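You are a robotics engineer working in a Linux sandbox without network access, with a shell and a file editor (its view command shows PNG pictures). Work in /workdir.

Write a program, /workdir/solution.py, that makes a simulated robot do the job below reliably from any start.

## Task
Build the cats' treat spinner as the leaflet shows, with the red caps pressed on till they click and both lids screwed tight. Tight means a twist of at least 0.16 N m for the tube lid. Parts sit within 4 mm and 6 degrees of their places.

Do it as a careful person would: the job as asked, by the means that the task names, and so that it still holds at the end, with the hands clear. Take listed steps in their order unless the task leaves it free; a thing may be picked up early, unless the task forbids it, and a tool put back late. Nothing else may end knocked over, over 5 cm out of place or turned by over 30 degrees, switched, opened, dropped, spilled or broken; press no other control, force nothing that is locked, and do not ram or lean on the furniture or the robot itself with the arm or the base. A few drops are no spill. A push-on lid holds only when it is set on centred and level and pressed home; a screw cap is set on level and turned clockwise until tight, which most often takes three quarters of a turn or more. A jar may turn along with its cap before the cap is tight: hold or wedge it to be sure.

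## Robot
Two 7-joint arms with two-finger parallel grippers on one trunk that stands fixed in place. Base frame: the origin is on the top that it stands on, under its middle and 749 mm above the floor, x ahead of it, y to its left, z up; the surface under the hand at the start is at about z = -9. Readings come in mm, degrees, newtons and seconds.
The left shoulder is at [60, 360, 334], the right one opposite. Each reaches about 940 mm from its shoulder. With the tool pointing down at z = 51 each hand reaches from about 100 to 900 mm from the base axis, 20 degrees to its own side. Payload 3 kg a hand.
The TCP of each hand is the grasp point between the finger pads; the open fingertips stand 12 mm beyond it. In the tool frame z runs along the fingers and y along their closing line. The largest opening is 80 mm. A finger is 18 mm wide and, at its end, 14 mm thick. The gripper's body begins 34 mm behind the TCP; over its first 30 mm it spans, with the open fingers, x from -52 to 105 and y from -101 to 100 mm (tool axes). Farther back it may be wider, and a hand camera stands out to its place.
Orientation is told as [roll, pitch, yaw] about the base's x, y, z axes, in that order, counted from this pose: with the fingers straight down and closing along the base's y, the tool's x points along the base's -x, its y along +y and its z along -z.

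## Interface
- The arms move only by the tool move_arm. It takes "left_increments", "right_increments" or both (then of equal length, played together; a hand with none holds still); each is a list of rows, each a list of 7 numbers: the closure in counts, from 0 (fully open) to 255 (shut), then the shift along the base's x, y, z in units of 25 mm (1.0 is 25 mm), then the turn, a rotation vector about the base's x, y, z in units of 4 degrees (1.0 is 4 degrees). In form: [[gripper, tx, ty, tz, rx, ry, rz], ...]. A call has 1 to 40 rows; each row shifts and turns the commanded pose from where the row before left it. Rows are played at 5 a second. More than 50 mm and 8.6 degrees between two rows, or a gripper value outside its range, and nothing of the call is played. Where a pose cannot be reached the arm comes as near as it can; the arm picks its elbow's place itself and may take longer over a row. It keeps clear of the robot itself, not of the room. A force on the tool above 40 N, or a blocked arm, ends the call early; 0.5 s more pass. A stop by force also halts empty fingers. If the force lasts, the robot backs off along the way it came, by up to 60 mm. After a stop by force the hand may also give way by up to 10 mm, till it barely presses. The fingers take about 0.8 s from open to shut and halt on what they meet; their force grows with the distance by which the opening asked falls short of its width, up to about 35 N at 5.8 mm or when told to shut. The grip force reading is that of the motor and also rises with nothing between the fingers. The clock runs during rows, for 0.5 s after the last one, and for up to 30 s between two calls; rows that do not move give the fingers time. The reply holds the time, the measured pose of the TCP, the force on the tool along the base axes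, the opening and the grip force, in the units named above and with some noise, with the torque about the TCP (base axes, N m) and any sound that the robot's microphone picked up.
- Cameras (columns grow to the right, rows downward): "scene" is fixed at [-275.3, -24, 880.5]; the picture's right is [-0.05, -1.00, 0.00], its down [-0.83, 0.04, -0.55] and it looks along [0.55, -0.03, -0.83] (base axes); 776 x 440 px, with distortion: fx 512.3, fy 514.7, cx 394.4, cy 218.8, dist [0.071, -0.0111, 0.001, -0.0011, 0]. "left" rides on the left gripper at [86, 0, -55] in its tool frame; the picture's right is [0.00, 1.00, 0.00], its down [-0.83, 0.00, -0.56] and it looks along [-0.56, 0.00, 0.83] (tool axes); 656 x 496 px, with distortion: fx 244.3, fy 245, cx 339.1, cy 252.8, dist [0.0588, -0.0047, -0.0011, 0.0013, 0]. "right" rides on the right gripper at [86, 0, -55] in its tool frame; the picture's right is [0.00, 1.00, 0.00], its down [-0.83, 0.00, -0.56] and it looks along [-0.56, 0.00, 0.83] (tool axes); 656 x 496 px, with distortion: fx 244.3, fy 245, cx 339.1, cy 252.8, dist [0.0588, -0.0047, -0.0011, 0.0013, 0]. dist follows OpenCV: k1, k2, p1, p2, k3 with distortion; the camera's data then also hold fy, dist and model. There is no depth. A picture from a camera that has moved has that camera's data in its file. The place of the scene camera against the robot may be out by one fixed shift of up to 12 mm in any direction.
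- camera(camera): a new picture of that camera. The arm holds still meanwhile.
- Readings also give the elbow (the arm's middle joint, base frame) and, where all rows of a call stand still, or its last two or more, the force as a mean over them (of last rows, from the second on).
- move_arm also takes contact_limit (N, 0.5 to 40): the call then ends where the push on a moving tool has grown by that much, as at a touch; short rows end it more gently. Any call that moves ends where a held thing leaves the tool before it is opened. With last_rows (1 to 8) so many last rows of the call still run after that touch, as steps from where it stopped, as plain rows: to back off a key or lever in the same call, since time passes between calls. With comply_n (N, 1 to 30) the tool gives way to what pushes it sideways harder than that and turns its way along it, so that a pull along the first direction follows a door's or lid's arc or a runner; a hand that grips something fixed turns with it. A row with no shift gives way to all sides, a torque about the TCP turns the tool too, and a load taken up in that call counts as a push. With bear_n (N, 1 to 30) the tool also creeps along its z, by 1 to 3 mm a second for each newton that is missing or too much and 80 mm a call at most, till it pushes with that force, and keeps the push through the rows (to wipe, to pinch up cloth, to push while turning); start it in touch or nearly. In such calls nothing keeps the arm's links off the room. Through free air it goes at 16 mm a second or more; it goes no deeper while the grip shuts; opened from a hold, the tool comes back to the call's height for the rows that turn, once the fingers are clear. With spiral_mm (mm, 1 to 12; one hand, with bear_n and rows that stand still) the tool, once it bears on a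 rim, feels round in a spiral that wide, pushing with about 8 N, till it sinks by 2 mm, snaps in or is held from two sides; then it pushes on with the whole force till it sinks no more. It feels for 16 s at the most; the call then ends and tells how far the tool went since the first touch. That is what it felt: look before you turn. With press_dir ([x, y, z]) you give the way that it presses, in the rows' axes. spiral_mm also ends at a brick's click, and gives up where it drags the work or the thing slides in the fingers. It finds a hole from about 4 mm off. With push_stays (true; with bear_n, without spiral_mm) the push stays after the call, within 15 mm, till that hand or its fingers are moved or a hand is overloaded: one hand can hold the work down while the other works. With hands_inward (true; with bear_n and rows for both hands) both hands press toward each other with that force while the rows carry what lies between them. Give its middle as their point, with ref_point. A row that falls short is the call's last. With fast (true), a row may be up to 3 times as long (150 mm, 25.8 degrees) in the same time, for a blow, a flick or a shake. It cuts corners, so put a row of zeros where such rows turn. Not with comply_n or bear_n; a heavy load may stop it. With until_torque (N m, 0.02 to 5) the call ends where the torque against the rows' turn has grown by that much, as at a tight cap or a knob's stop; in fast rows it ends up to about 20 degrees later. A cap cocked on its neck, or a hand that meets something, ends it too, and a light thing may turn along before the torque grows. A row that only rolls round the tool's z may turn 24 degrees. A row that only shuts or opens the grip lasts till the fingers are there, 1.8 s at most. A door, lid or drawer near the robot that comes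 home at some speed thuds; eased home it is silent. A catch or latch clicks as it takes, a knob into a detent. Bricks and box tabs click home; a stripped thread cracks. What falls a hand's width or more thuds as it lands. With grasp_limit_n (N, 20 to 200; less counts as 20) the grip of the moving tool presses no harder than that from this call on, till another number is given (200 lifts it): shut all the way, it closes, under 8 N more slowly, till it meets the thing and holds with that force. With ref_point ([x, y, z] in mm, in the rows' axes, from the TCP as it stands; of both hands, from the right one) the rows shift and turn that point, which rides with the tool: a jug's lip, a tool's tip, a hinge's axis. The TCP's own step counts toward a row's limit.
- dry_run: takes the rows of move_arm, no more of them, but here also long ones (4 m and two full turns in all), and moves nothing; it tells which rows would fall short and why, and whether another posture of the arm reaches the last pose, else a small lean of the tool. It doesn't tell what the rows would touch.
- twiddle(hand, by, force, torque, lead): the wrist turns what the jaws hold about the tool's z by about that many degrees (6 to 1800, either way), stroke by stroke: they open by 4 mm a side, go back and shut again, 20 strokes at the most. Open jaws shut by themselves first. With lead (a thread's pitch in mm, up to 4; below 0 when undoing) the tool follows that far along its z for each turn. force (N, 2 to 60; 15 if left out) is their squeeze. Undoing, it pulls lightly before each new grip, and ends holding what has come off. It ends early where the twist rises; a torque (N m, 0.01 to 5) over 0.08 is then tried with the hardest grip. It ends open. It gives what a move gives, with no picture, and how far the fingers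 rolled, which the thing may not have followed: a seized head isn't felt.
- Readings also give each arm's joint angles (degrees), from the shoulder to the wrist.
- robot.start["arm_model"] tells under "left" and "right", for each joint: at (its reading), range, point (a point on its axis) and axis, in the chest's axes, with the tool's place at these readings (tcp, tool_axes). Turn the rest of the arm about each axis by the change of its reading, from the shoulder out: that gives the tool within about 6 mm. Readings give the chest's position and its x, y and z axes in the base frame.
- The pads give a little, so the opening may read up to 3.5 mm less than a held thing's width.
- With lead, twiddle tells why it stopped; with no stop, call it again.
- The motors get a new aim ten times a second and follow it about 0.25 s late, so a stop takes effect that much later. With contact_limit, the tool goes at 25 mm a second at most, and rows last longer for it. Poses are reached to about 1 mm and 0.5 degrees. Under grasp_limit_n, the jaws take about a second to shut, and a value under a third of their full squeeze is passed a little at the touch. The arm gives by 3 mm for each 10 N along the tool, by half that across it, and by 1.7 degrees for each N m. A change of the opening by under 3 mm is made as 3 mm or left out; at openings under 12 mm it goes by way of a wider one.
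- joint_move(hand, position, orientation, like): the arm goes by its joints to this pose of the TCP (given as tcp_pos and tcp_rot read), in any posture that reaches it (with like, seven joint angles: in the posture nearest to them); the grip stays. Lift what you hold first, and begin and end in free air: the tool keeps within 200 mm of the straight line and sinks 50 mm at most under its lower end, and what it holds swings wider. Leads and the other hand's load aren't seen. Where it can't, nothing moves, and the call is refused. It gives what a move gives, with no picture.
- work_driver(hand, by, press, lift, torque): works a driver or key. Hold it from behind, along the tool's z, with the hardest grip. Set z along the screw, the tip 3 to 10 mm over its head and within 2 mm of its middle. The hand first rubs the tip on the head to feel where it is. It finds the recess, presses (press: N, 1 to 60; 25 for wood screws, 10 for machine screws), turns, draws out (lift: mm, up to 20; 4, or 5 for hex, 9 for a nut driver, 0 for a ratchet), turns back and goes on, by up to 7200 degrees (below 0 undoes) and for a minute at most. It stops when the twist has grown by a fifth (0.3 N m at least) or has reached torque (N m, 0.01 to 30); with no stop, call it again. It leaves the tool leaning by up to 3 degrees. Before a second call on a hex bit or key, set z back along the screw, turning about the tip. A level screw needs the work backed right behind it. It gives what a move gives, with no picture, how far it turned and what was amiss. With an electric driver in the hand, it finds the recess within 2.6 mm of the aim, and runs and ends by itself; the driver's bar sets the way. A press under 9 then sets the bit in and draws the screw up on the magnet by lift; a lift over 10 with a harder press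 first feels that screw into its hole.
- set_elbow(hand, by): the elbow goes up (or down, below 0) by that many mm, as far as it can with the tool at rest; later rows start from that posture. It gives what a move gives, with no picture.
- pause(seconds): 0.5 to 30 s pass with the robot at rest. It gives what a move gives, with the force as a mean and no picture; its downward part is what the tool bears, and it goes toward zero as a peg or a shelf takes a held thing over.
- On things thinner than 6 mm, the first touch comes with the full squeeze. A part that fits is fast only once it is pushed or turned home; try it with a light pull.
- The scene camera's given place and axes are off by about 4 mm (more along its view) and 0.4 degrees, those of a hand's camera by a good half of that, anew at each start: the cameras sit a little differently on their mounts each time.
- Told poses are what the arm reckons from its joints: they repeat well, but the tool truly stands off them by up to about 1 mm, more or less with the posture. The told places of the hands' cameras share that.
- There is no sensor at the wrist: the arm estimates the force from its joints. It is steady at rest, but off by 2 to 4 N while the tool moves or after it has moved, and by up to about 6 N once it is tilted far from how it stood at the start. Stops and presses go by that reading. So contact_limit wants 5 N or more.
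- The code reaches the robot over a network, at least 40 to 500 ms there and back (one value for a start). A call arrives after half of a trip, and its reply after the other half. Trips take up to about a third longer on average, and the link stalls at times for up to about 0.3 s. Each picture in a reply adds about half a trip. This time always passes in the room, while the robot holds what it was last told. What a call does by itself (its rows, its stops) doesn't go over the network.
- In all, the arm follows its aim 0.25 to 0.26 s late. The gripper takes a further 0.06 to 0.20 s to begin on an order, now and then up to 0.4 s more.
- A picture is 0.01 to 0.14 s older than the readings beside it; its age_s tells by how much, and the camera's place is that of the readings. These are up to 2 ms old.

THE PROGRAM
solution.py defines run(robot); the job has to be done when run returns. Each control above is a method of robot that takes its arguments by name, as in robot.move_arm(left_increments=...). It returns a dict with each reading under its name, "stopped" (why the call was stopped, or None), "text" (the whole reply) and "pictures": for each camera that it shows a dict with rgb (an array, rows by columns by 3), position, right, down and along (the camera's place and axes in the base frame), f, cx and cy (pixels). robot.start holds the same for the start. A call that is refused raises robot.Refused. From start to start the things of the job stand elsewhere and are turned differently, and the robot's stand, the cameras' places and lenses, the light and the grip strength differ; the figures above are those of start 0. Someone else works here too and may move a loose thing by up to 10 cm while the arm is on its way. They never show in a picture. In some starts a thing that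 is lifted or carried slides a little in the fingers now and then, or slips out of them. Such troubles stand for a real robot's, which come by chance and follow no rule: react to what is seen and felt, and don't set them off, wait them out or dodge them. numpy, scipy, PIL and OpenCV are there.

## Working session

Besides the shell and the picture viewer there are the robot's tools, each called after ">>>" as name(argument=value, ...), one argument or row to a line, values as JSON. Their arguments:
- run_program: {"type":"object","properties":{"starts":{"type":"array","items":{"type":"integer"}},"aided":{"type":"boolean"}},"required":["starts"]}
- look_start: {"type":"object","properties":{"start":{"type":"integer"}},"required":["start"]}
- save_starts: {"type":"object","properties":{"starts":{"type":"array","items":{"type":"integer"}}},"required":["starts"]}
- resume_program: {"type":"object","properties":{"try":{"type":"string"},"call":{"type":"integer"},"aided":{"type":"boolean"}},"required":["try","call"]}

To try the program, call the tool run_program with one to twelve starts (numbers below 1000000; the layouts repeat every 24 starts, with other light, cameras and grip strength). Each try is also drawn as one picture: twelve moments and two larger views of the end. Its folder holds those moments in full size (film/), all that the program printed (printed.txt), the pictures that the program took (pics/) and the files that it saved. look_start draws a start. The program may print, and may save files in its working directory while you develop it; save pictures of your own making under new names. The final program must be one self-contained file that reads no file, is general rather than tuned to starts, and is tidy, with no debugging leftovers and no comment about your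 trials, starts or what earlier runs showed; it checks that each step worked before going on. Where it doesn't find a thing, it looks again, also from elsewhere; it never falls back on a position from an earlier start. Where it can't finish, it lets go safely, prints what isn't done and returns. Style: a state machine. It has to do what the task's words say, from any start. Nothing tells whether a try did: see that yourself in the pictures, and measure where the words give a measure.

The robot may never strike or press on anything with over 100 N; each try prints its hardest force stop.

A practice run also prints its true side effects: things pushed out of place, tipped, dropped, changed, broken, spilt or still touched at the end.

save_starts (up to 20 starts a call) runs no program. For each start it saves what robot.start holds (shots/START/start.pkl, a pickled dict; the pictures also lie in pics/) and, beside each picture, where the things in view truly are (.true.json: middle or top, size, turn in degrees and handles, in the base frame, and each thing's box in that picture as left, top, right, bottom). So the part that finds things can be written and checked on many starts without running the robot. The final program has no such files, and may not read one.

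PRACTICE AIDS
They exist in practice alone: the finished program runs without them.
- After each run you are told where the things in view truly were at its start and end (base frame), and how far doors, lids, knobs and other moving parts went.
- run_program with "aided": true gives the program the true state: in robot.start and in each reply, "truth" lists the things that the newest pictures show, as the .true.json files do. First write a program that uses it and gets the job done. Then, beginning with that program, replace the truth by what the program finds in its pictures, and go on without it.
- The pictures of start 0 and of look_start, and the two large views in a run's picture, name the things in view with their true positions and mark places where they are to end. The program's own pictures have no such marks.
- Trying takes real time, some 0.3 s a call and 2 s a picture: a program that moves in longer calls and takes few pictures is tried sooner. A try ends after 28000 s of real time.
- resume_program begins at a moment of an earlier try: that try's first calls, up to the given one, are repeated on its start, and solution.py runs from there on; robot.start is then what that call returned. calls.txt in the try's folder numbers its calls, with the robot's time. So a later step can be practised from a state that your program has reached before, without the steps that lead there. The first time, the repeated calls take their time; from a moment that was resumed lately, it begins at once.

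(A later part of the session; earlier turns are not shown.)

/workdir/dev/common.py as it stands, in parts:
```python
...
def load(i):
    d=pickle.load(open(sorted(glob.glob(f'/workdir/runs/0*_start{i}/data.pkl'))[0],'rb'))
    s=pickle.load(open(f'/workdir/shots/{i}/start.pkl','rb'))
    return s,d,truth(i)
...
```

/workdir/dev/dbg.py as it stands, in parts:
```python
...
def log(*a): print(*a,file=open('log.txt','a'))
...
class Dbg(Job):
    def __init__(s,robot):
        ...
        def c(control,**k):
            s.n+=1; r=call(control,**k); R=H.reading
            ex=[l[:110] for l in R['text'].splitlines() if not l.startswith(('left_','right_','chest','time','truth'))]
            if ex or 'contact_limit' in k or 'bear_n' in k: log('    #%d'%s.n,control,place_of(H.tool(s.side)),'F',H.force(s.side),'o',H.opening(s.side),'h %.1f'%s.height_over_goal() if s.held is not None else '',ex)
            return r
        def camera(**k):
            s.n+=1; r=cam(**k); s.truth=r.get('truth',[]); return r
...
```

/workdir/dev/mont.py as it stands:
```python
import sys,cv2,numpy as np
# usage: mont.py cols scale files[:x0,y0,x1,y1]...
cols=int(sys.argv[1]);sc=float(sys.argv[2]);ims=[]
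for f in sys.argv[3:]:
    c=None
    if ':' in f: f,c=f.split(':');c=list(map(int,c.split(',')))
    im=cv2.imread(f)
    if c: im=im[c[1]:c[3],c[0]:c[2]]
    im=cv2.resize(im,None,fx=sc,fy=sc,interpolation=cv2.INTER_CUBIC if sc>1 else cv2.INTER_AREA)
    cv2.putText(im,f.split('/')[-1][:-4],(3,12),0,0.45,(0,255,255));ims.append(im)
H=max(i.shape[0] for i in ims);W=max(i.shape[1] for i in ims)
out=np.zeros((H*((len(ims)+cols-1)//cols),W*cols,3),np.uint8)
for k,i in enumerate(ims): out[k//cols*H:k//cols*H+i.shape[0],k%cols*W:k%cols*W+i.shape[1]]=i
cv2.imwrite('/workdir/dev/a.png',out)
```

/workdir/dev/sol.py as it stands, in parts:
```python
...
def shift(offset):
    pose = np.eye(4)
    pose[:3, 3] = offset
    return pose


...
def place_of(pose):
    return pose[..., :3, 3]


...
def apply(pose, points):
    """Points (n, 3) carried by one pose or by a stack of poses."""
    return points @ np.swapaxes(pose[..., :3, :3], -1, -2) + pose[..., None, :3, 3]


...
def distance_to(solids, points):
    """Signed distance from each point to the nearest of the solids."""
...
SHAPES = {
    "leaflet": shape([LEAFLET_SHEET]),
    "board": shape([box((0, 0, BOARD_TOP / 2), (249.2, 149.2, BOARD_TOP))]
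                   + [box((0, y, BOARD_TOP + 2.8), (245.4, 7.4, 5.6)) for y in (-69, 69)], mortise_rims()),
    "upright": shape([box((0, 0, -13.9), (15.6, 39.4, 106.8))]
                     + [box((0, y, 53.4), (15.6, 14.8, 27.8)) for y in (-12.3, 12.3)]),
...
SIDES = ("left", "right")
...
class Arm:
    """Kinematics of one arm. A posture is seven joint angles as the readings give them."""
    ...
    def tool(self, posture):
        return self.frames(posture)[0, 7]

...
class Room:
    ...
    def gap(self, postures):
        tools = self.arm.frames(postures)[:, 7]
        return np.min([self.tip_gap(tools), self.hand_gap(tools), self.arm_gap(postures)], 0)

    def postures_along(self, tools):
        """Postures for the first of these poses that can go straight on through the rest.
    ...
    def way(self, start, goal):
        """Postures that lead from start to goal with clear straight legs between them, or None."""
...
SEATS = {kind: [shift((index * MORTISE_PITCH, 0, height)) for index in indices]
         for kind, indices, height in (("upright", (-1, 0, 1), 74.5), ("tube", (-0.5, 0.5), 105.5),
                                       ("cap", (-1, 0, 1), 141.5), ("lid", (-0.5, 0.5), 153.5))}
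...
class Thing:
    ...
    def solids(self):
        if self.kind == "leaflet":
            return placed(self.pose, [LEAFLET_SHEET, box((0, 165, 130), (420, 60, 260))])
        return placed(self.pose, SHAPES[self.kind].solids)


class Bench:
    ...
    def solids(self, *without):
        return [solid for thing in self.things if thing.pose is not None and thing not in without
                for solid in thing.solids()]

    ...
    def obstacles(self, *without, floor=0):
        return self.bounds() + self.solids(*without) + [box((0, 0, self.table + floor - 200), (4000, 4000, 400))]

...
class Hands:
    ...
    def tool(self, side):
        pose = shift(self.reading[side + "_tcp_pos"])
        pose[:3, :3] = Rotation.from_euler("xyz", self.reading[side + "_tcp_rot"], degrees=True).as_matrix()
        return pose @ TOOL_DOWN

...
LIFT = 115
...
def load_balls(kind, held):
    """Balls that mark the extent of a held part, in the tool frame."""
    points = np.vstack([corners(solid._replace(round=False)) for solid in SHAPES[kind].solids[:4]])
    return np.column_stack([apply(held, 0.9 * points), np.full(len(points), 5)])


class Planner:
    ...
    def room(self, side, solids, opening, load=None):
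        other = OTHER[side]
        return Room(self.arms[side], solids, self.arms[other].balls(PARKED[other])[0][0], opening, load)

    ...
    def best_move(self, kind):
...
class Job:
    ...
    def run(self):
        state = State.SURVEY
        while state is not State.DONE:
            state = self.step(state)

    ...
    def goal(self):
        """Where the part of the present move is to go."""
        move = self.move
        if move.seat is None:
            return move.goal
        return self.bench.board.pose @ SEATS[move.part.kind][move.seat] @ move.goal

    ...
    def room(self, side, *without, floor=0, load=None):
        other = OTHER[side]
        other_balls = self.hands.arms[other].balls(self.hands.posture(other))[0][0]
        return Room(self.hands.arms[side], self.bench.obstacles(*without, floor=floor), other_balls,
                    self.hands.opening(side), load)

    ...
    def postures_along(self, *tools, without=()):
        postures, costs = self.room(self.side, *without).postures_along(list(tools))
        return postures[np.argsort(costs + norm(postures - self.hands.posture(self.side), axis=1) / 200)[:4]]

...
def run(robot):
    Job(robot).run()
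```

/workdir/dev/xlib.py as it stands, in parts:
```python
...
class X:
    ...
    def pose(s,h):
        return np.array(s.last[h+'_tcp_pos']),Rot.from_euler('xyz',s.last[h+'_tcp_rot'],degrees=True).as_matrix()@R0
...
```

```bash
cd /workdir && sed -i "s/ex=\[l\[:110\] for l in R\['text'\].splitlines() if not l.startswith(('left_','right_','chest','time','truth'))\]/ex=[l[:130] for l in R['text'].splitlines() if not l.startswith(('left','right','chest','time','truth'))]/" dev/dbg.py && cat > dev/L <<'E'
#!/bin/bash
# L run_start : compact log
sed -e 's/"\(left\|right\) joints allow[^"]*",\? \?//g' /workdir/runs/$1/log.txt | sed -e 's/array(//g; s/  */ /g; s/\[ /[/g; s/move_arm/mv/; s/ \[\]$//'
E
chmod +x dev/L; dev/L 012_start1 | grep -v "mv.* o [0-9.]* *$" | cut -c1-210
```

```text
#25 39s SURVEY (36) -3.5 (14, np.int64(800))
#25 39s CHOOSE (2) upright right seat 2 cost 1.0 slant 55 open 56 at [337.7 115.2 4.4]
 #31 loose upright ([-1.2, -0.4, -0.2]), -0.0) err[-0.5 -0.3 0.2] tilt90
 #34 loose upright ([0. , 0.3, -0.2]), 0.2) err[-0.5 0.1 -0.1] tilt90
 #37 mv [378.3 116.9 125.7] F [1.5 -1.2 -0.3] o 39.8 h 46.8
 #41 held [-2.2 -0.4 0.1] [0.1 1.1 0.1] ag ['0.88/116', '0.85/46'] err[-0.1 0.7 0.7] tilt0 board [0. 0. 0.] err[0.2 -0.4 0. ] tilt0
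 #42 mv [436. -80.7 208.1] F [0.5 0.8 2.9] o 39.8 h 96.4
 #43 mv [435.8 -80.8 138.4] F [0.7 -1. 3. ] o 39.8 h 26.7
 #45 held [-0.1 0. -0.1] [0.2 -0.2 0.2] ag ['0.85/116', '0.83/96'] err[-0.3 0.5 0.8] tilt1 board [-0.2 0. -0.6] err[0. -0.4 -0.6] tilt0
 #46 mv [435.7 -80.8 133.5] F [-0.1 -1.9 5. ] o 39.8 h 22.5
 #47 mv [436.2 -80.7 112. ] F [-0.3 1.2 3.9] o 39.8 h 1.1 ['stopped in row 13 (right hand): the force on the tool changed by as much as was asked; the commanded pose now ']
#52 110s CHECK (3) 0.90/110 [0.4 0. -0.2] [0.1 0.4 1.1] err[-0.5 0.2 -0.6] tilt0
#52 110s CHOOSE (1) upright right seat 1 cost 1.0 slant 55 open 56 at [180.4 177.6 4.3]
 #57 loose upright ([-1.6, -0.4, -0.2]), 0.0) err[-1.2 -0.7 0.2] tilt90
 #60 loose upright ([0.6, 0.1, -0.6]), 0.0) err[-0.6 -0.7 -0.4] tilt90
 #63 mv [220.9 167.2 126. ] F [0.7 -2.1 -0.2] o 39.8 h 48.2
 #68 held [-0.8 0. 0.9] [0. 0.9 0.5] ag ['0.78/116', '0.93/101'] err[-0.4 0.9 0.2] tilt0 board [0.1 0.5 -0.4] err[0.1 0.1 -1. ] tilt0
 #69 mv [464.6 -152.7 207.5] F [0.3 0.6 1.5] o 39.8 h 96.0
 #70 mv [463.8 -153. 138.4] F [-0.2 0.6 3.6] o 39.8 h 26.9
 #72 held [-0.3 -0.1 0.1] [0.2 0.1 0. ] ag ['0.82/116', '0.94/131'] err[-0.1 1.3 0.2] tilt1 board [-0.1 -0.3 0.3] err[0. -0.2 -0.7] tilt0
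 #73 mv [464.5 -153.3 134.2] F [-1.2 0.1 3.8] o 39.8 h 22.6
 #74 mv [464.5 -153.9 112.9] F [-1.5 -1.2 9.7] o 39.8 h 1.4
#79 162s CHECK (4) 0.90/102 [0.5 -0. -0.3] [0.2 0.1 3. ] err[-1. -0.2 -0.7] tilt0
#79 162s CHOOSE (0) upright right seat 0 cost 5.7 slant 65 open 56 at [259.2 -87.6 4.3]
 #84 loose upright ([0.6, 0.2, -0.2]), -0.2) err[-1.2 -0.4 0.2] tilt90
 #87 loose upright ([0.6, 0.6, -0.7]), 0.1) err[-0.6 0.2 -0.5] tilt90
 #90 mv [307.4 -65.1 125.3] F [-0.7 -0.5 -1.6] o 39.5 h 47.1
 #95 held [-0.4 -0.2 -0. ] [-0.1 0.1 -0. ] ag ['0.88/93', '1.00/48'] err[-0.1 0.3 -0.1] tilt0 board [0. 0. 0.] err[0. -0.2 -0.7] tilt0
 #96 mv [492.2 -225.8 217.9] F [-0.5 0. 2.9] o 39.5 h 95.4
 #97 mv [492.3 -225.2 149.8] F [-1. 0.2 4. ] o 39.5 h 27.2
 #99 held [-0. -0.2 0. ] [-0.1 -0. -0.1] ag ['0.91/93', '0.93/99'] err[-0.7 1.1 -0.4] tilt0 board [-0.4 -0.1 0.5] err[-0.3 -0.3 -0.2] tilt0
 #100 mv [491.9 -226.3 145.6] F [-0.6 1.6 3.8] o 39.5 h 22.5
 #101 mv [491.3 -224.4 142.6] F [0.6 -0.7 5.7] o 39.5 h 19.6 ['stopped in row 4 (right hand): the force on the tool changed by as much as was asked; the commanded pose now l']
 #102 mv [492.6 -224. 122.6] F [-1.2 -0.6 5.3] o 39.5 h -0.4 ['the right tool went since the first touch: [1.4, 0.4, -19.8]', 'stopped in row 10 (right hand): it sank and bears again, or is held from two sides;
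#107 216s CHECK (4) 0.89/91 [1. -1.4 -0.4] [0.2 -0. 2.8] err[-1.2 -1.1 -0.2] tilt0
#107 216s CHOOSE (1) tube right seat 1 cost 0.8 slant 0 open 60 at [480.1 -558. 43.9]
 #111 loose tube ([1.6, 0.4, -0.2]), 4.3) err[-0.3 -0.6 -0.3] tilt0
 #114 loose tube ([-0. , 0.6, -0.3]), -5.7) err[-0.3 0.1 -0.6] tilt0
 #117 mv [482. -556.9 187.2] F [1.3 -2.1 -0.6] o 44.0 h 56.3
 #121 held [-0.9 -0.1 0.1] [0. 0.2 0.2] ag ['0.75/242', '0.87/473'] err[0. 0.5 -0.1] tilt0 board [1.1 -0.1 -0.2] err[0.7 -0.5 -0.4] tilt0
 #122 mv [446.7 -108.3 245.6] F [0.6 -0.2 1.2] o 44.0 h 114.8
 #123 mv [448.2 -110.3 168.9] F [1. 0. 1.6] o 44.0 h 38.1
 #125 held [0.3 -0. -0.2] [0.2 0.2 -0.1] ag ['0.68/242', '0.81/353'] err[-0.7 1. 0.1] tilt0 board [-0.4 0.6 -0.3] err[0.4 0.2 -0.7] tilt0
 #126 mv [447.8 -108.8 168.8] F [0.8 -0.6 0.4] o 44.0 h 38.5
 #128 held [-0.2 0.2 0.3] [-0.1 -0.3 0.1] ag ['0.71/243', '0.82/351'] err[-0.4 0.6 -0.5] tilt0 board [-0.2 -0. -0.1] err[0.2 0.1 -0.8] tilt0
 #129 mv [446.9 -108.1 164. ] F [0.3 -1.6 1.1] o 44.0 h 33.5
 #130 mv [446.9 -110. 130.3] F [-0.2 0.1 2.6] o 44.0 h -0.2
#135 268s CHECK (3) 0.83/196 [-1.4 -0.2 -0.3] [-0.3 0.6 1.9] err[-0.1 1.4 -0.8] tilt0
#135 268s CHOOSE (1) tube right seat 0 cost 1.8 slant 0 open 60 at [413. -371. 44.]
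 #139 loose tube ([-0.1, 0.1, -0.1]), 0.5) err[-0.1 -0.9 -0.1] tilt0
 #142 loose tube ([-0.2, 0.9, -0.3]), -0.2) err[-0.3 -0. -0.4] tilt0
 #145 mv [412.6 -370.5 187.5] F [-1.4 -1.6 -0.5] o 44.0 h 57.4
 #149 held [-0.3 -1.1 -0.3] [-0. 0.1 -0.4] ag ['0.81/244', '0.96/460'] err[0.1 1.2 0.1] tilt0 board [0.9 0.2 0.3] err[1.1 0.3 -0.4] tilt0
 #150 mv [476.1 -181.4 244.5] F [0.5 -1.8 0.4] o 44.0 h 114.4
 #151 mv [477.2 -181. 168. ] F [0.1 -2.1 2.6] o 44.0 h 37.9
 #153 held [-0.3 0.2 -0. ] [-0.2 0.1 0.3] ag ['0.76/243', '0.86/332'] err[-0.3 0.7 0.5] tilt0 board [-0.4 -0.3 0.3] err[0.7 0. -0.1] tilt0
 #154 mv [476.1 -182.3 164.9] F [-0.2 -0.6 -0.7] o 44.0 h 34.5
 #155 mv [476.1 -182.4 130.3] F [-0.7 -0.7 3.3] o 44.0 h -0.1
#160 316s CHECK (4) 0.77/200 [-0.5 -0.2 -0.8] [-0.3 0.3 0.2] err[-0.1 0.7 -0.1] tilt0
#160 316s CHOOSE (2) cap left seat 1 cost 0.3 slant 0 open 62 at [585.4 180.7 5. ]
 #166 loose cap ([-1.1, 0.5, -0. ]), 1.7) err[-0.7 0.2 -0. ] tilt0
 #169 loose cap ([0.5, -0.5, -0.2]), -0.1) err[-0.2 -0.3 -0.2] tilt0
 #172 mv [584.8 181. 126.1] F [1.6 -1.5 -0.8] o 46.2 h -17.5
 #176 held [-0.1 0. 0.1] [0.1 0.9 -0.1] ag ['1.00/45', '0.77/758'] err[0.1 -0.5 0.4] tilt0 board [-0.2 -0.1 -0. ] err[0.5 -0.1 -0.2] tilt0
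 #177 mv [461.5 -145.8 193.3] F [-0.4 -1.7 -0.7] o 46.2 h 49.6
 #178 mv [461. -145.7 159.5] F [0.3 -1.5 1.9] o 46.2 h 15.8
 #180 held [0.1 0.1 -0.1] [0. -0.2 -0. ] ag ['1.00/45', '0.74/628'] err[-0.2 -0. -0. ] tilt1 board [0.2 -0.3 -0.2] err[0.7 -0.4 -0.4] tilt0
 #181 mv [462. -146.2 155.3] F [-1.2 -2.6 1.1] o 46.2 h 12.0
 #182 mv [462.4 -146.5 144.8] F [0.2 -0.8 4.7] o 46.2 h 1.5
 #183 mv [462.9 -147. 144.5] F [-1. -0.3 12.5] o 46.2 h 1.2
 #184 mv [462.9 -147.4 143.5] F [-0.3 1.1 17.6] o 46.2 h 0.2 ['heard: snap']
#185 364s PRESS (8) 
#189 369s CHECK (3) 0.99/70 [-1.2 -0.3 -0.1] [-0.1 0.3 -0.2] err[-0.3 0.6 -0.4] tilt1
#189 369s CHOOSE (1) cap right seat 2 cost 0.7 slant 0 open 62 at [329.7 311. 5. ]
 #195 loose cap ([1.2, 0.1, -0.1]), 0.2) err[-0.1 0. -0.1] tilt0
 #198 loose cap ([-0.3, 0.2, -0.3]), -0.1) err[-0.4 0.2 -0.4] tilt0
 #201 mv [331.4 312.2 125.1] F [-0.8 -1.4 0.3] o 46.2 h -18.0
 #204 held [-1.1 0.2 1.1] [0. -0.9 -0. ] ag ['0.87/46', '0.83/539'] err[0.4 0.7 -0.9] tilt0 board [0.2 -1.1 0.3] err[0.9 -1.5 -0.1] tilt0
 #205 mv [432.8 -74.5 192.9] F [0. 0.4 -0.7] o 46.2 h 48.4
 #206 mv [433.1 -75.2 160.6] F [-0.6 -0.8 2.3] o 46.2 h 16.1
 #208 held [0.5 0.2 -0.5] [-0. 0.1 -0. ] ag ['0.91/45', '0.69/407'] err[0.4 0.5 -0.4] tilt1 board [-0. 0. 0.1] err[0.9 -1.5 -0. ] tilt0
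 #209 mv [432.3 -75.3 156.4] F [0.3 -0.4 3.1] o 46.2 h 12.2
 #210 mv [433.5 -73.7 152.4] F [-0.4 -0.3 1.7] o 46.2 h 8.2 ['stopped in row 6 (right hand): the force on the tool changed by as much as was asked; the commanded pose now l']
 #211 mv [433.6 -73.7 144.8] F [0.6 -0.9 3.2] o 46.2 h 0.6 ['the right tool went since the first touch: [-0.1, 0.2, -7.7]', 'stopped in row 10 (right hand): it sank and bears again, or is held from two sides; t
 #212 mv [434.5 -73. 144.4] F [-3.4 -2.1 12.9] o 46.2 h 0.2
 #213 mv [434.1 -73. 143.3] F [-3. -1.2 17.7] o 46.2 h -0.9 ['heard: snap']
#214 420s PRESS (9) 
#218 426s CHECK (4) 0.97/70 [1.3 -0.5 -0.4] [-0. 0.1 -0.1] err[0.1 -1. -0. ] tilt0
#218 426s CHOOSE (1) cap right seat 0 cost 0.8 slant 0 open 62 at [392.3 308.9 5. ]
 #222 loose cap ([0.7, 0.7, -0. ]), 0.9) err[0.1 0.7 -0. ] tilt0
 #225 loose cap ([-0.4, -0.3, 0. ]), -0.1) err[-0.3 0.4 0. ] tilt0
 #228 mv [392.2 309.2 126.4] F [1.1 0.2 0.5] o 46.2 h -17.8
 #231 held [-0.1 0.2 0.3] [-0. 1.1 -0. ] ag ['1.00/43', '0.85/654'] err[-0.2 -0.1 0.1] tilt0 board [-0.4 1.2 -0.3] err[0.5 -0.2 -0.3] tilt0
 #232 mv [490.4 -218.5 193.6] F [-0.6 -0.6 -0.7] o 46.2 h 49.4
 #233 mv [490.1 -218.7 161.1] F [0.2 -0.3 2.1] o 46.2 h 16.9
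 #235 held [0.4 0.2 0. ] [-0. -0. -0.] ag ['1.00/43', '0.88/622'] err[-0.3 -0.3 0.6] tilt1 board [0. 0.5 0.4] err[0.5 0.3 0.1] tilt0
 #236 mv [490.3 -217.5 156.1] F [1.8 -0.4 3.5] o 46.2 h 11.5
 #237 mv [490.7 -218.3 145.7] F [-0.8 -1.1 7.2] o 46.2 h 1.1
 #238 mv [490.9 -218. 144.6] F [-1.7 -3.3 15.3] o 46.2 h -0.0 ['heard: snap']
#239 465s PRESS (6) 
#243 471s CHECK (6) 1.00/78 [-0.2 0.1 -0.8] [0.2 0.5 -0.1] err[0.1 -0.3 0.1] tilt0
#243 471s CHOOSE (4) lid left seat 1 cost 0.3 slant 0 open 65 at [275.7 -277.9 4.5]
 #249 loose lid ([1.9, 0.6, -0.1]), -0.1) err[-0.4 0.7 0.4] tilt0
 #252 loose lid ([-0.4, -1.1, -0.2]), -0.2) err[-0.8 -0.4 0.2] tilt0
 #255 mv [277.2 -278. 124.7] F [1.6 -1.1 -0.7] o 49.3 h -32.3
 #259 held [2.4 0.8 -2.5] [0. 1.7 0.1] ag ['0.64/154', '0.84/503'] err[-0.4 2.4 2.6] tilt0 board [0.1 0.1 0. ] err[0.6 0.4 0.1] tilt0
 #260 mv [449.1 -110.5 197.1] F [2. -2. 0.2] o 49.3 h 42.5
 #261 mv [447.9 -111.3 169.2] F [0.6 -1.5 -0.4] o 49.3 h 14.5
 #263 held [-0. -0.1 0.1] [-0. 0.4 -0. ] ag ['0.65/155', '0.82/519'] err[-0.4 2.2 1.8] tilt2 board [-0.1 0.1 -0.1] err[0.5 0.4 -0. ] tilt0
 #264 mv [448.5 -110.8 166.1] F [-0.3 -2. -0.2] o 49.3 h 11.5
 #265 mv [448.8 -111.7 156.6] F [-0.5 0.1 6. ] o 49.0 h 2.0
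 #268 twiddle [447.2 -108. 159.2] F [1.8 -1.3 1. ] o 49.3 ['heard: pop', 'fingers rolled: 100.0', 'strokes: 4', 'stopped: it has come off its thread and is still held']
 #269 twiddle [459. -103.1 164.9] F [-0.5 -1.3 0.4] o 0.0 ['fingers rolled: 87.0', 'strokes: 2', 'stopped: the grip shut on nothing']
#269 565s SCREW (47) 
#273 572s CHECK (4) 0.37/182 [-0.3 1.4 -2.5] [-0.1 0.1 15.2] err[24.2 3.7 8. ] tilt35
#273 572s CHOOSE (1) lid right seat 0 cost 0.6 slant 0 open 65 at [553.8 -411.7 4.4]
 #278 loose lid ([1.9, 0.9, 0. ]), -0.4) err[-0.3 0.2 0.5] tilt0
 #281 loose lid ([0.9, 0.2, -0.1]), -0.2) err[0.6 0.5 0.4] tilt0
 #284 mv [556.4 -410.3 126. ] F [0. -0.4 0.8] o 49.6 h -30.5
 #288 held [1.5 -0.1 -1.1] [-0. 2.1 -0. ] ag ['0.70/155', '0.84/486'] err[0.3 -1.4 0.8] tilt0 board [-2.9 -1.3 -0.8] err[1.6 -0.9 -0.8] tilt0
 #289 mv [472.4 -181.1 196.3] F [-0.1 -2. 0.5] o 49.6 h 41.5
 #290 mv [471.5 -180.8 170. ] F [0.3 -0.3 2.8] o 49.6 h 15.2
 #292 held [0.4 0.1 -0.3] [-0. -0.5 -0. ] ag ['0.73/155', '0.73/535'] err[0.3 -1.8 0.9] tilt2 board [-0.5 -0.6 0.5] err[1.1 -1.5 -0.3] tilt0
 #293 mv [471.4 -180.7 165.8] F [-0.2 -1.4 2.2] o 49.6 h 10.8
 #294 mv [471.8 -180.9 162.5] F [0. -1.7 3.7] o 49.6 h 7.5 ['stopped in row 5 (right hand): the force on the tool changed by as much as was asked; the commanded pose now l']
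 #295 mv [471.4 -183.1 156.4] F [1. -0.4 3.6] o 49.6 h 1.4 ['the right tool went since the first touch: [-0.2, -2.4, -5.7]', 'stopped in row 10 (right hand): it sank and bears again, or is held from two sides; 
 #298 twiddle [471.4 -183.3 160.4] F [-1. -1.2 1.7] o 75.0 ['fingers rolled: 551.0', 'strokes: 7', 'stopped: the twist at the wrist rose to the torque asked for']
 #299 twiddle [471.5 -183. 160.6] F [-0.7 -1.6 1.2] o 73.9 ['fingers rolled: 2.0', 'strokes: 2', 'stopped: the twist at the wrist rose to the torque asked for']
#299 695s SCREW (83) 
#303 701s CHECK (4) 0.84/182 [-1.5 -1.2 -2.4] [4.8 -0.6 54.9] err[-2.1 0. 3.7] tilt2
#303 701s CHOOSE (0) 
#304 704s FINISH (2) 
```

View /workdir/runs/012_start1/film.png

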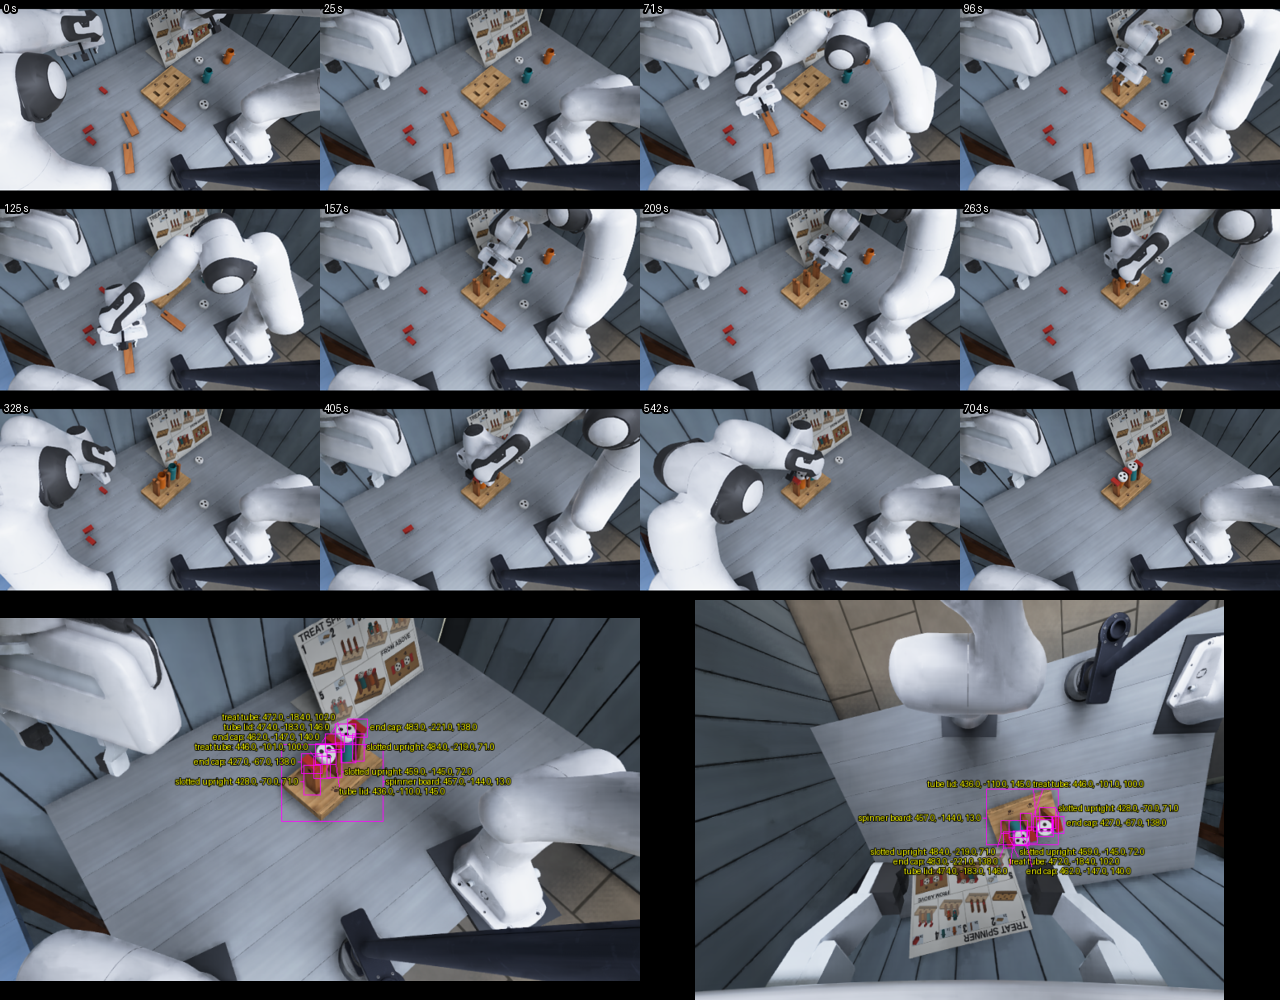

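```bash
cd /workdir && dev/L 012_start3 | grep -v "mv.* o [0-9.]* *$" | sed 's/the force on the tool changed.*/touch/; s/the right tool went since the first touch/went/'| cut -c1-190 | sed -n '3,200p' | awk 'NR<42 || /SETB|CHOOSE|CHECK|loose/'
```

```text
 #31 loose upright ([1.1, 0.3, -0.1]), 0.1) err[-0.6 -0.8 0.3] tilt90
 #34 loose upright ([0.4, -0.1, -0.2]), 0.0) err[-0.2 -1. 0.1] tilt90
 #37 mv [179.2 87.9 124.8] F [0.3 1.2 -2. ] o 39.6 h 46.4
 #41 held [-1.3 0.2 0.1] [-0.2 0.7 -0. ] ag ['0.96/116', '0.94/17'] err[-0.8 1. 0.8] tilt0 board [0. 0. 0.] err[-2.1 -0.2 0.1] tilt0
 #42 mv [338.5 -105. 207.1] F [-0.8 2.4 -1.1] o 39.6 h 96.2
 #43 mv [338.8 -104.3 138.1] F [-1.9 2.2 1.2] o 39.6 h 27.2
 #45 held [0.6 -0. 0.2] [0.1 -0.4 -0.1] ag ['0.93/116', '0.80/96'] err[-0. 0.8 -0.1] tilt1 board [2.2 0.4 -0.7] err[0.1 0.2 -0.7] tilt0
 #46 mv [341. -104.8 138. ] F [-1. 1.2 0.6] o 39.6 h 27.3
 #48 held [0.1 -0. -0.2] [-0.1 -0.2 -0. ] ag ['0.96/116', '0.80/95'] err[0.1 0.1 -0.2] tilt1 board [0.2 -0. 0.2] err[0.3 0.2 -0.4] tilt0
 #49 mv [340.3 -103.4 133.6] F [1.3 2.4 2.2] o 39.6 h 22.7
 #50 mv [340.2 -103.5 111.1] F [-1.3 2.5 3.7] o 39.6 h 0.2
#55 88s CHECK (3) 0.87/103 [-0.1 0.2 0.3] [0.2 0.4 2.5] err[0. -0. -0.4] tilt0
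#55 88s CHOOSE (1) upright right seat 1 cost 1.8 slant 55 open 56 at [99.4 106.6 3.5]
 #59 loose upright ([1.8, 0.7, -0.2]), 0.3) err[-0.8 -0.7 0.3] tilt90
 #62 loose upright ([0.6, -0.2, -0.4]), 0.2) err[-0.2 -0.9 -0.1] tilt90
 #65 mv [128.3 139.4 124.9] F [0.7 1.4 -3.3] o 39.6 h 47.8
 #69 held [-1.6 -0.1 -3.4] [0.1 -3.6 0.1] ag ['0.65/118', '0.67/106'] err[21.7 -24.8 -15.7] tilt50 board [3.8 2.5 -0.2] err[-5.9 6.7 -0.6] tilt0
 #70 mv [393.6 -158.5 207.8] F [-0.4 1.3 1.5] o 40.0 h 99.5
 #71 mv [394.4 -159.1 136.1] F [0.6 1.8 2.3] o 40.0 h 27.8
 #73 held [1.6 0.2 -0.3] [-0.2 -0.1 -0.1] ag ['0.56/118', '0.67/130'] err[28. -33.5 -50. ] tilt90 board [0.4 0.2 -0. ] err[-5.5 6.9 -0.6] tilt0
 #74 mv [393.9 -156.3 136.4] F [-0.1 -0.4 1.9] o 40.0 h 27.0
 #76 held [2.9 0. -0.6] [-0.1 -1.7 0. ] ag ['0.54/118', '0.72/129'] err[29.3 -35. -51.3] tilt89 board [-0.1 -0.1 0. ] err[-5.5 6.8 -0.6] tilt0
 #77 mv [391.5 -153.8 138.4] F [-0.3 0.8 2.5] o 40.0 h 27.2
 #79 held [0.3 0. -0.2] [0. 0.9 0. ] ag ['0.55/118', '0.72/129'] err[30.6 -37.1 -50.5] tilt88 board [-0.2 0.6 0.2] err[-5.7 7.4 -0.5] tilt0
 #80 mv [392.3 -154.2 135. ] F [0.5 1.1 4.4] o 40.0 h 23.6
 #81 mv [392.1 -153.6 110.7] F [-0.8 1.2 5.4] o 40.0 h -0.7
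#86 133s CHECK (3) 0.45/121 [-1.4 -1.7 0. ] [-2.9 -1.3 -2.9] err[33.3 -24.6 -20.5] tilt161
#86 133s CHOOSE (6) upright left seat None cost 4.6 slant 90 open 56 at [175. -74.6 3.4] to [400. 140. 3.]
 #92 loose upright ([1.2, 0.9, -0.2]), -0.2) err[0.2 0.4 0.2] tilt90
 #95 loose upright ([-0.6, -0.9, -0.1]), 0.1) err[-0.4 -0.5 0.1] tilt90
 #98 mv [175.8 -74.1 124.9] F [0.2 0.4 -1.8] o 39.6 h 115.2
 #102 held [0.2 0.2 0.4] [-0.3 -0.2 0.1] ag ['0.98/96', '0.83/141'] err[-0.1 -0.6 -0.9] tilt90 board [0. 0. 0.] err[-5.7 7.4 -0.5] tilt0
 #103 mv [400.3 140. 22.2] F [-1.7 1.1 0.5] o 39.6 h 12.1
 #104 mv [400.1 139.8 9.9] F [0.5 1.5 0.3] o 39.6 h -0.2
#106 171s LAY_DOWN (5) 
#106 171s CHOOSE (0) upright right seat 0 cost 0.9 slant 55 open 56 at [399.9 139.8 2.8]
 #113 loose upright ([-0.2, 0.8, -0.1]), -0.0) err[-0.3 -0.4 -0.3] tilt90
 #116 loose upright ([-15.7, -93.9, -0.1]), 179.4) err[0. -0.4 -0.3] tilt90
#117 188s CHOOSE (0) upright right seat 0 cost 4.2 slant 55 open 47 at [384. 46.6 2.7]
 #122 loose upright ([-0.6, 0.3, -0. ]), -0.1) err[-0.6 -0.1 -0.3] tilt90
 #125 loose upright ([0.3, -0.2, -0.1]), -0.1) err[-0.3 -0.3 -0.5] tilt90
#163 291s INSERT (24) SETBACK the upright does not go in
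```

View /workdir/runs/012_start3/film.png

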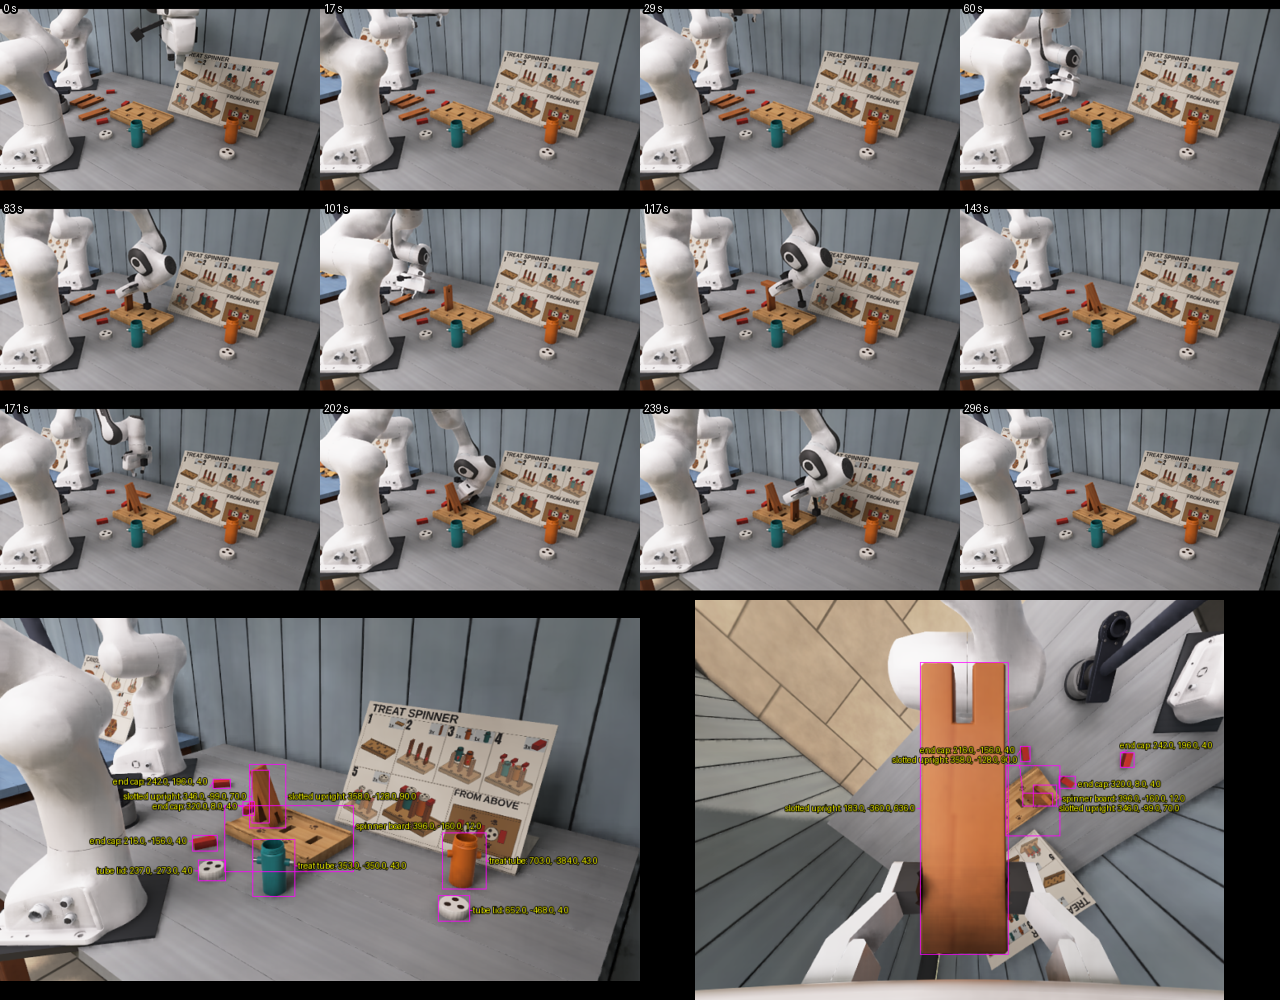

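```bash
cd /workdir && cat > dev/P <<'E'
#!/usr/bin/env python
# P run cols scale calls... : montage of the pictures of these camera calls
import sys,glob,subprocess
r='/workdir/runs/'+sys.argv[1]
calls=[l.split()[0] for l in open(r+'/calls.txt') if l.split()[-1]=='camera']
pics=[p for p in sorted(glob.glob(r+'/pics/*.png')) if '/000_' not in p]
m=dict(zip(calls[::-1],pics[::-1]))
subprocess.run(['python','/workdir/dev/mont.py',*sys.argv[2:4],*[m[c.split(':')[0]]+''.join(':'+x for x in c.split(':')[1:]) for c in sys.argv[4:]]])
E
chmod +x dev/P; sed -n '62,72p' runs/012_start3/calls.txt; ls runs/012_start3/film; dev/P 012_start3 3 0.8 62 69 73 113 116 122
```

```text
62 98.7 s camera
63 101.4 s move_arm
64 103.1 s move_arm
65 105.3 s move_arm
66 109.5 s joint_move
67 111.1 s joint_move
68 112.3 s pause
69 112.4 s camera
70 113.6 s move_arm
71 117.2 s move_arm
72 118.4 s pause
00_0s.png
01_17s.png
02_29s.png
03_60s.png
04_83s.png
05_101s.png
06_117s.png
07_143s.png
08_171s.png
09_202s.png
10_239s.png
11_296s.png
```

View /workdir/dev/a.png

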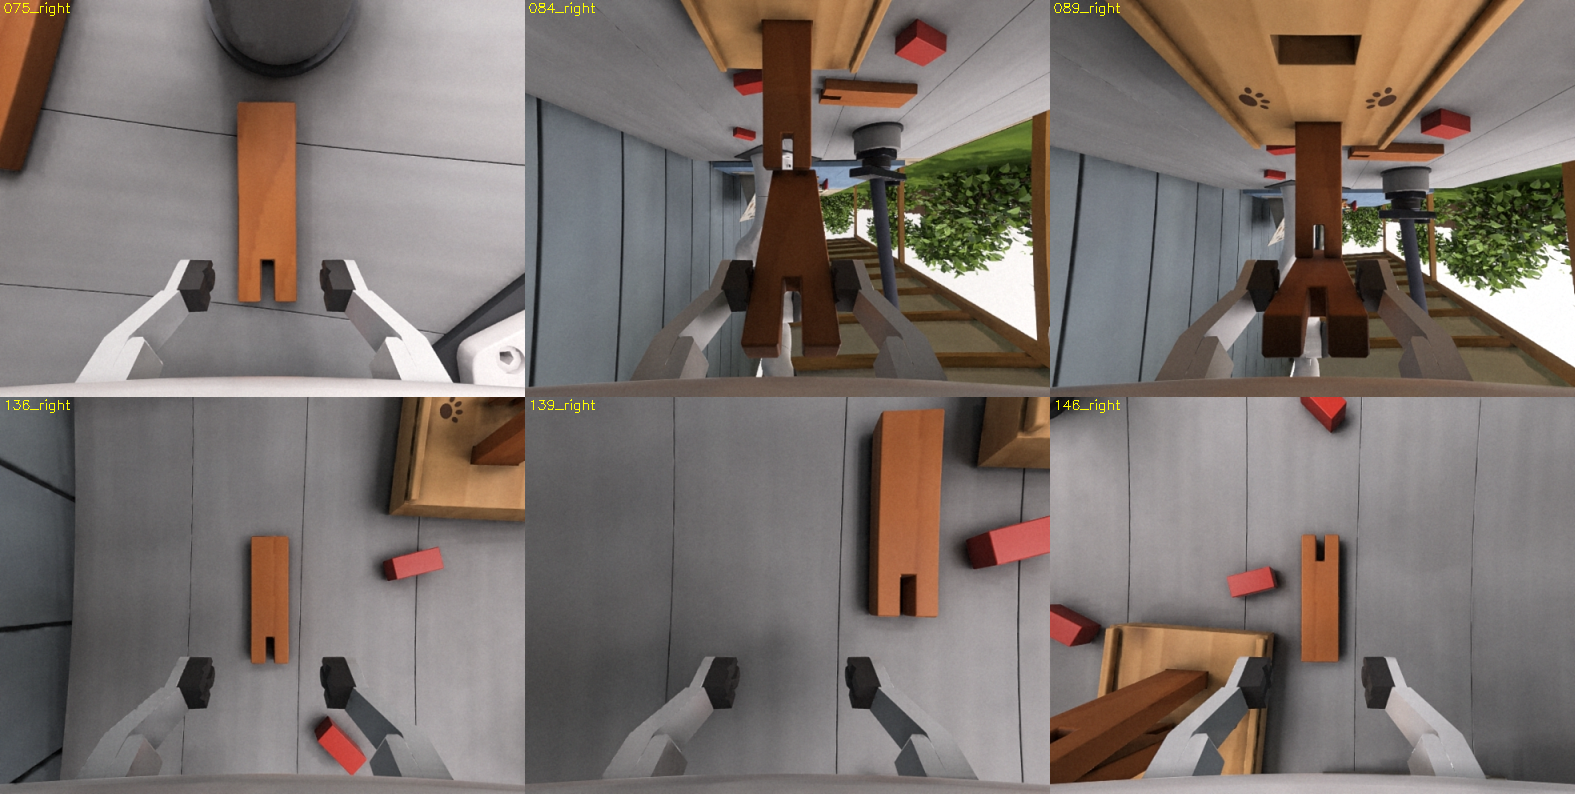

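```bash
cd /workdir/dev && cat >> common.py <<'E'
def state(run,n):
    S=pickle.load(open(f'/workdir/runs/{run}/states.pkl','rb')); S=S[max(k for k in S if k<=n)]
    B=Bench()
    for t,d in zip(B.things,S['things']): t.__dict__.update(d)
    B.table,B.wall=S['table'],S['wall']; return B,S
def picof(run,n):
    r='/workdir/runs/'+run
    calls=[int(l.split()[0]) for l in open(r+'/calls.txt') if l.split()[-1]=='camera']
    pics=[p for p in sorted(glob.glob(r+'/pics/*.png'),key=lambda p:int(p.split('/')[-1].split('_')[0])) if '/000_' not in p]
    return dict(zip(calls[::-1],pics[::-1]))[n]
def arms(i):
    s=pickle.load(open(f'/workdir/shots/{i%24}/start.pkl','rb')); return {k:Arm(k,s) for k in SIDES}
E
cat > t12.py <<'E'
from common import *
B,S=state('012_start3',55); A=arms(3); P=Planner(B,A); m=P.best_move('upright'); print(m.side,m.seat,place_of(m.part.pose))
a=A['right']; q=S['q']['right']
def pa(room,q,*t):
    p,c=room.postures_along(list(t)); return p[np.argsort(c+norm(p-q,axis=1)/200)[0]]
t=m.part.pose@m.grasp
q1=pa(P.room('right',B.obstacles(m.part),56),q,shift(LIFT*Z)@t,t); m.part.pose=None
g=B.board.pose@SEATS['upright'][m.seat]@m.goal@m.grasp
q2=pa(P.room('right',B.obstacles(),40),q1,shift(95*Z)@g,g)
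R=P.room('right',B.obstacles(floor=80),40,load_balls('upright',inv(m.grasp))); w=R.way(q1,q2); print(w)
pts=SHAPES['upright'].edges.points
for u,v in zip(w,w[1:]):
  for qq in np.linspace(u,v,16):
    T=a.tool(qq); print(place_of(T),R.gap(qq[None]),distance_to(B.solids(),apply(T@inv(m.grasp),pts)).min().round(1))
E
python t12.py
```

```text
right 1 [ 99.36 106.59   3.48]
[[  58.65   28.63   19.76  111.84    6.98   72.34   24.67]
 [  35.55   15.96    4.63  104.33   13.07   78.17  -31.3 ]
 [  13.69    1.82   -2.85  141.86   46.56   77.46 -148.42]]
[126.31 138.81 125.98] [17.64] 122.0
[150.34 139.85 134.16] [35.46] 118.4
[174.39 139.71 142.61] [43.43] 120.7
[198.39 138.38 151.33] [49.61] 127.8
[222.3  135.86 160.31] [55.92] 137.4
[246.03 132.15 169.54] [62.35] 145.2
[269.55 127.26 179.02] [68.91] 147.0
[292.77 121.21 188.73] [75.6] 147.9
[315.65 113.99 198.68] [82.43] 129.4
[338.12 105.64 208.84] [89.41] 112.5
[360.13  96.16 219.22] [96.54] 98.0
[381.61  85.58 229.8 ] [89.01] 87.8
[402.52  73.92 240.57] [85.14] 83.6
[422.79  61.22 251.53] [69.5] 86.2
[442.37  47.5  262.67] [53.89] 94.8
[461.2   32.8  273.97] [42.17] 105.2
[461.2   32.8  273.97] [42.17] 105.2
[459.66  16.53 267.44] [38.72] 92.6
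[457.52   0.61 261.26] [38.] 80.9
[454.8  -14.91 255.4 ] [39.25] 71.0
[451.54 -29.99 249.86] [42.12] 63.5
[447.79 -44.61 244.63] [46.22] 58.9
[443.58 -58.74 239.7 ] [51.29] 57.3
[438.94 -72.36 235.05] [53.93] 57.7
[433.92 -85.44 230.68] [54.72] 58.7
[428.55 -97.99 226.57] [48.9] 59.6
[ 422.88 -109.97  222.7 ] [41.92] 60.4
[ 416.94 -121.4   219.07] [35.96] 61.1
[ 410.77 -132.26  215.66] [31.12] 61.5
[ 404.4  -142.56  212.44] [27.48] 61.9
[ 397.87 -152.31  209.42] [25.07] 62.2
[ 391.19 -161.5   206.56] [23.93] 62.4
```

```bash
cd /workdir && cat > solution.py <<'E'
def run(robot):
    s=robot.start
    print(s['right_joint angles'],s['right_tcp_pos'],s['text'][-300:])
    r=robot.camera(camera='right')
    print([(t['name'][:9],t['centre'],t['tilt']) for t in r['truth'] if 'upr' in t['name'] or 'board' in t['name']])
E
```

```text
(no output)
```

>>> resume_program(
  try="012_start3",
  call=66,
  aided=true,
)

```text
start 3: the program ran to its end; ended at 110 s after 1 calls; force stops 0; side effects: ws post0 is still touched; picture: runs/013_start3/film.png
truly, at the start (base frame, mm): spinner board middle [386.0, -156.0, 12.0], turned -49.0 degrees; slotted upright middle [102.0, 108.0, 3.0], turned 50.0 degrees; slotted upright middle [149.0, 60.0, 3.0], turned 44.0 degrees; slotted upright middle [176.0, -74.0, 3.0], turned 33.0 degrees; treat tube middle [353.0, -350.0, 43.0], turned 162.0 degrees; treat tube middle [703.0, -384.0, 43.0], turned 165.0 degrees; end cap middle [320.0, 8.0, 4.0], turned 149.0 degrees; end cap middle [242.0, 196.0, 4.0], turned -89.0 degrees; end cap middle [216.0, -156.0, 4.0], turned -75.0 degrees; tube lid middle [237.0, -273.0, 4.0], turned -132.0 degrees; tube lid middle [652.0, -468.0, 4.0], turned 60.0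 degrees; leaflet middle [733.0, -167.0, 128.0], turned -45.0 degrees
truly, at the end (base frame, mm): spinner board middle [396.0, -160.0, 12.0], turned -50.0 degrees; slotted upright middle [358.0, -141.0, 201.0], turned 90.0 degrees; slotted upright middle [346.0, -100.0, 70.0], turned 130.0 degrees; slotted upright middle [176.0, -74.0, 3.0], turned 33.0 degrees; treat tube middle [353.0, -350.0, 43.0], turned 162.0 degrees; treat tube middle [703.0, -384.0, 43.0], turned 165.0 degrees; end cap middle [320.0, 8.0, 4.0], turned 149.0 degrees; end cap middle [242.0, 196.0, 4.0], turned -89.0 degrees; end cap middle [216.0, -156.0, 4.0], turned -75.0 degrees; tube lid middle [237.0, -273.0, 4.0], turned -132.0 degrees; tube lid middle [652.0, -468.0, 4.0], turned 60.0 degrees; leaflet middle [733.0, -167.0, 128.0], turned -45.0 degrees
[18.5, -7.7, -8.9, 148.8, 48.4, 73.4, -115.5] [378.1, -171.7, 229.5] [-2.3, 1.7, 0.2]
right_moment: [-0.11, -0.2, 0.07]
right_opening: 40.0
right_grip_force: 31.0
right_joint angles: [18.5, -7.7, -8.9, 148.8, 48.4, 73.4, -115.5]
right_elbow: [101.0, -359.9, 658.0]
chest position: [0.1, 0.0, 334.0]
chest axes: [[1.0, -0.0001, 0.0], [0.0001, 1.0, 0.0], [0.0, 0.0, 1.0]]
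[('spinner b', [396.0, -160.0, 12.0], 0), ('slotted u', [358.0, -141.0, 201.0], 43), ('slotted u', [346.0, -100.0, 70.0], 0), ('slotted u', [176.0, -74.0, 3.0], 90)]
```

```bash
cd /workdir/dev && sed -i 's/^pts=/w=np.array([q1,[18.5, -7.7, -8.9, 148.8, 48.4, 73.4, -115.5]]);pts=/' t12.py && python t12.py | tail -16
```

```text
[126.31 138.81 125.98] [17.64] 122.0
[156.5  122.51 132.36] [27.13] 120.1
[184.83 104.76 138.96] [41.26] 127.3
[211.21  85.75 145.75] [44.78] 120.0
[235.57  65.7  152.68] [46.96] 114.8
[257.89  44.8  159.71] [48.04] 114.0
[278.15  23.27 166.81] [48.15] 86.0
[296.39   1.28 173.94] [47.45] 60.3
[312.64 -20.96 181.07] [41.75] 36.9
[326.98 -43.29 188.18] [30.77] 16.7
[339.49 -65.57 195.25] [26.62] 6.0
[350.26 -87.66 202.25] [24.85] 4.3
[ 359.41 -109.44  209.18] [27.47] 17.3
[ 367.04 -130.83  216.02] [35.94] 34.1
[ 373.27 -151.73  222.78] [43.09] 50.1
[ 378.21 -172.1   229.44] [46.51] 64.0
```

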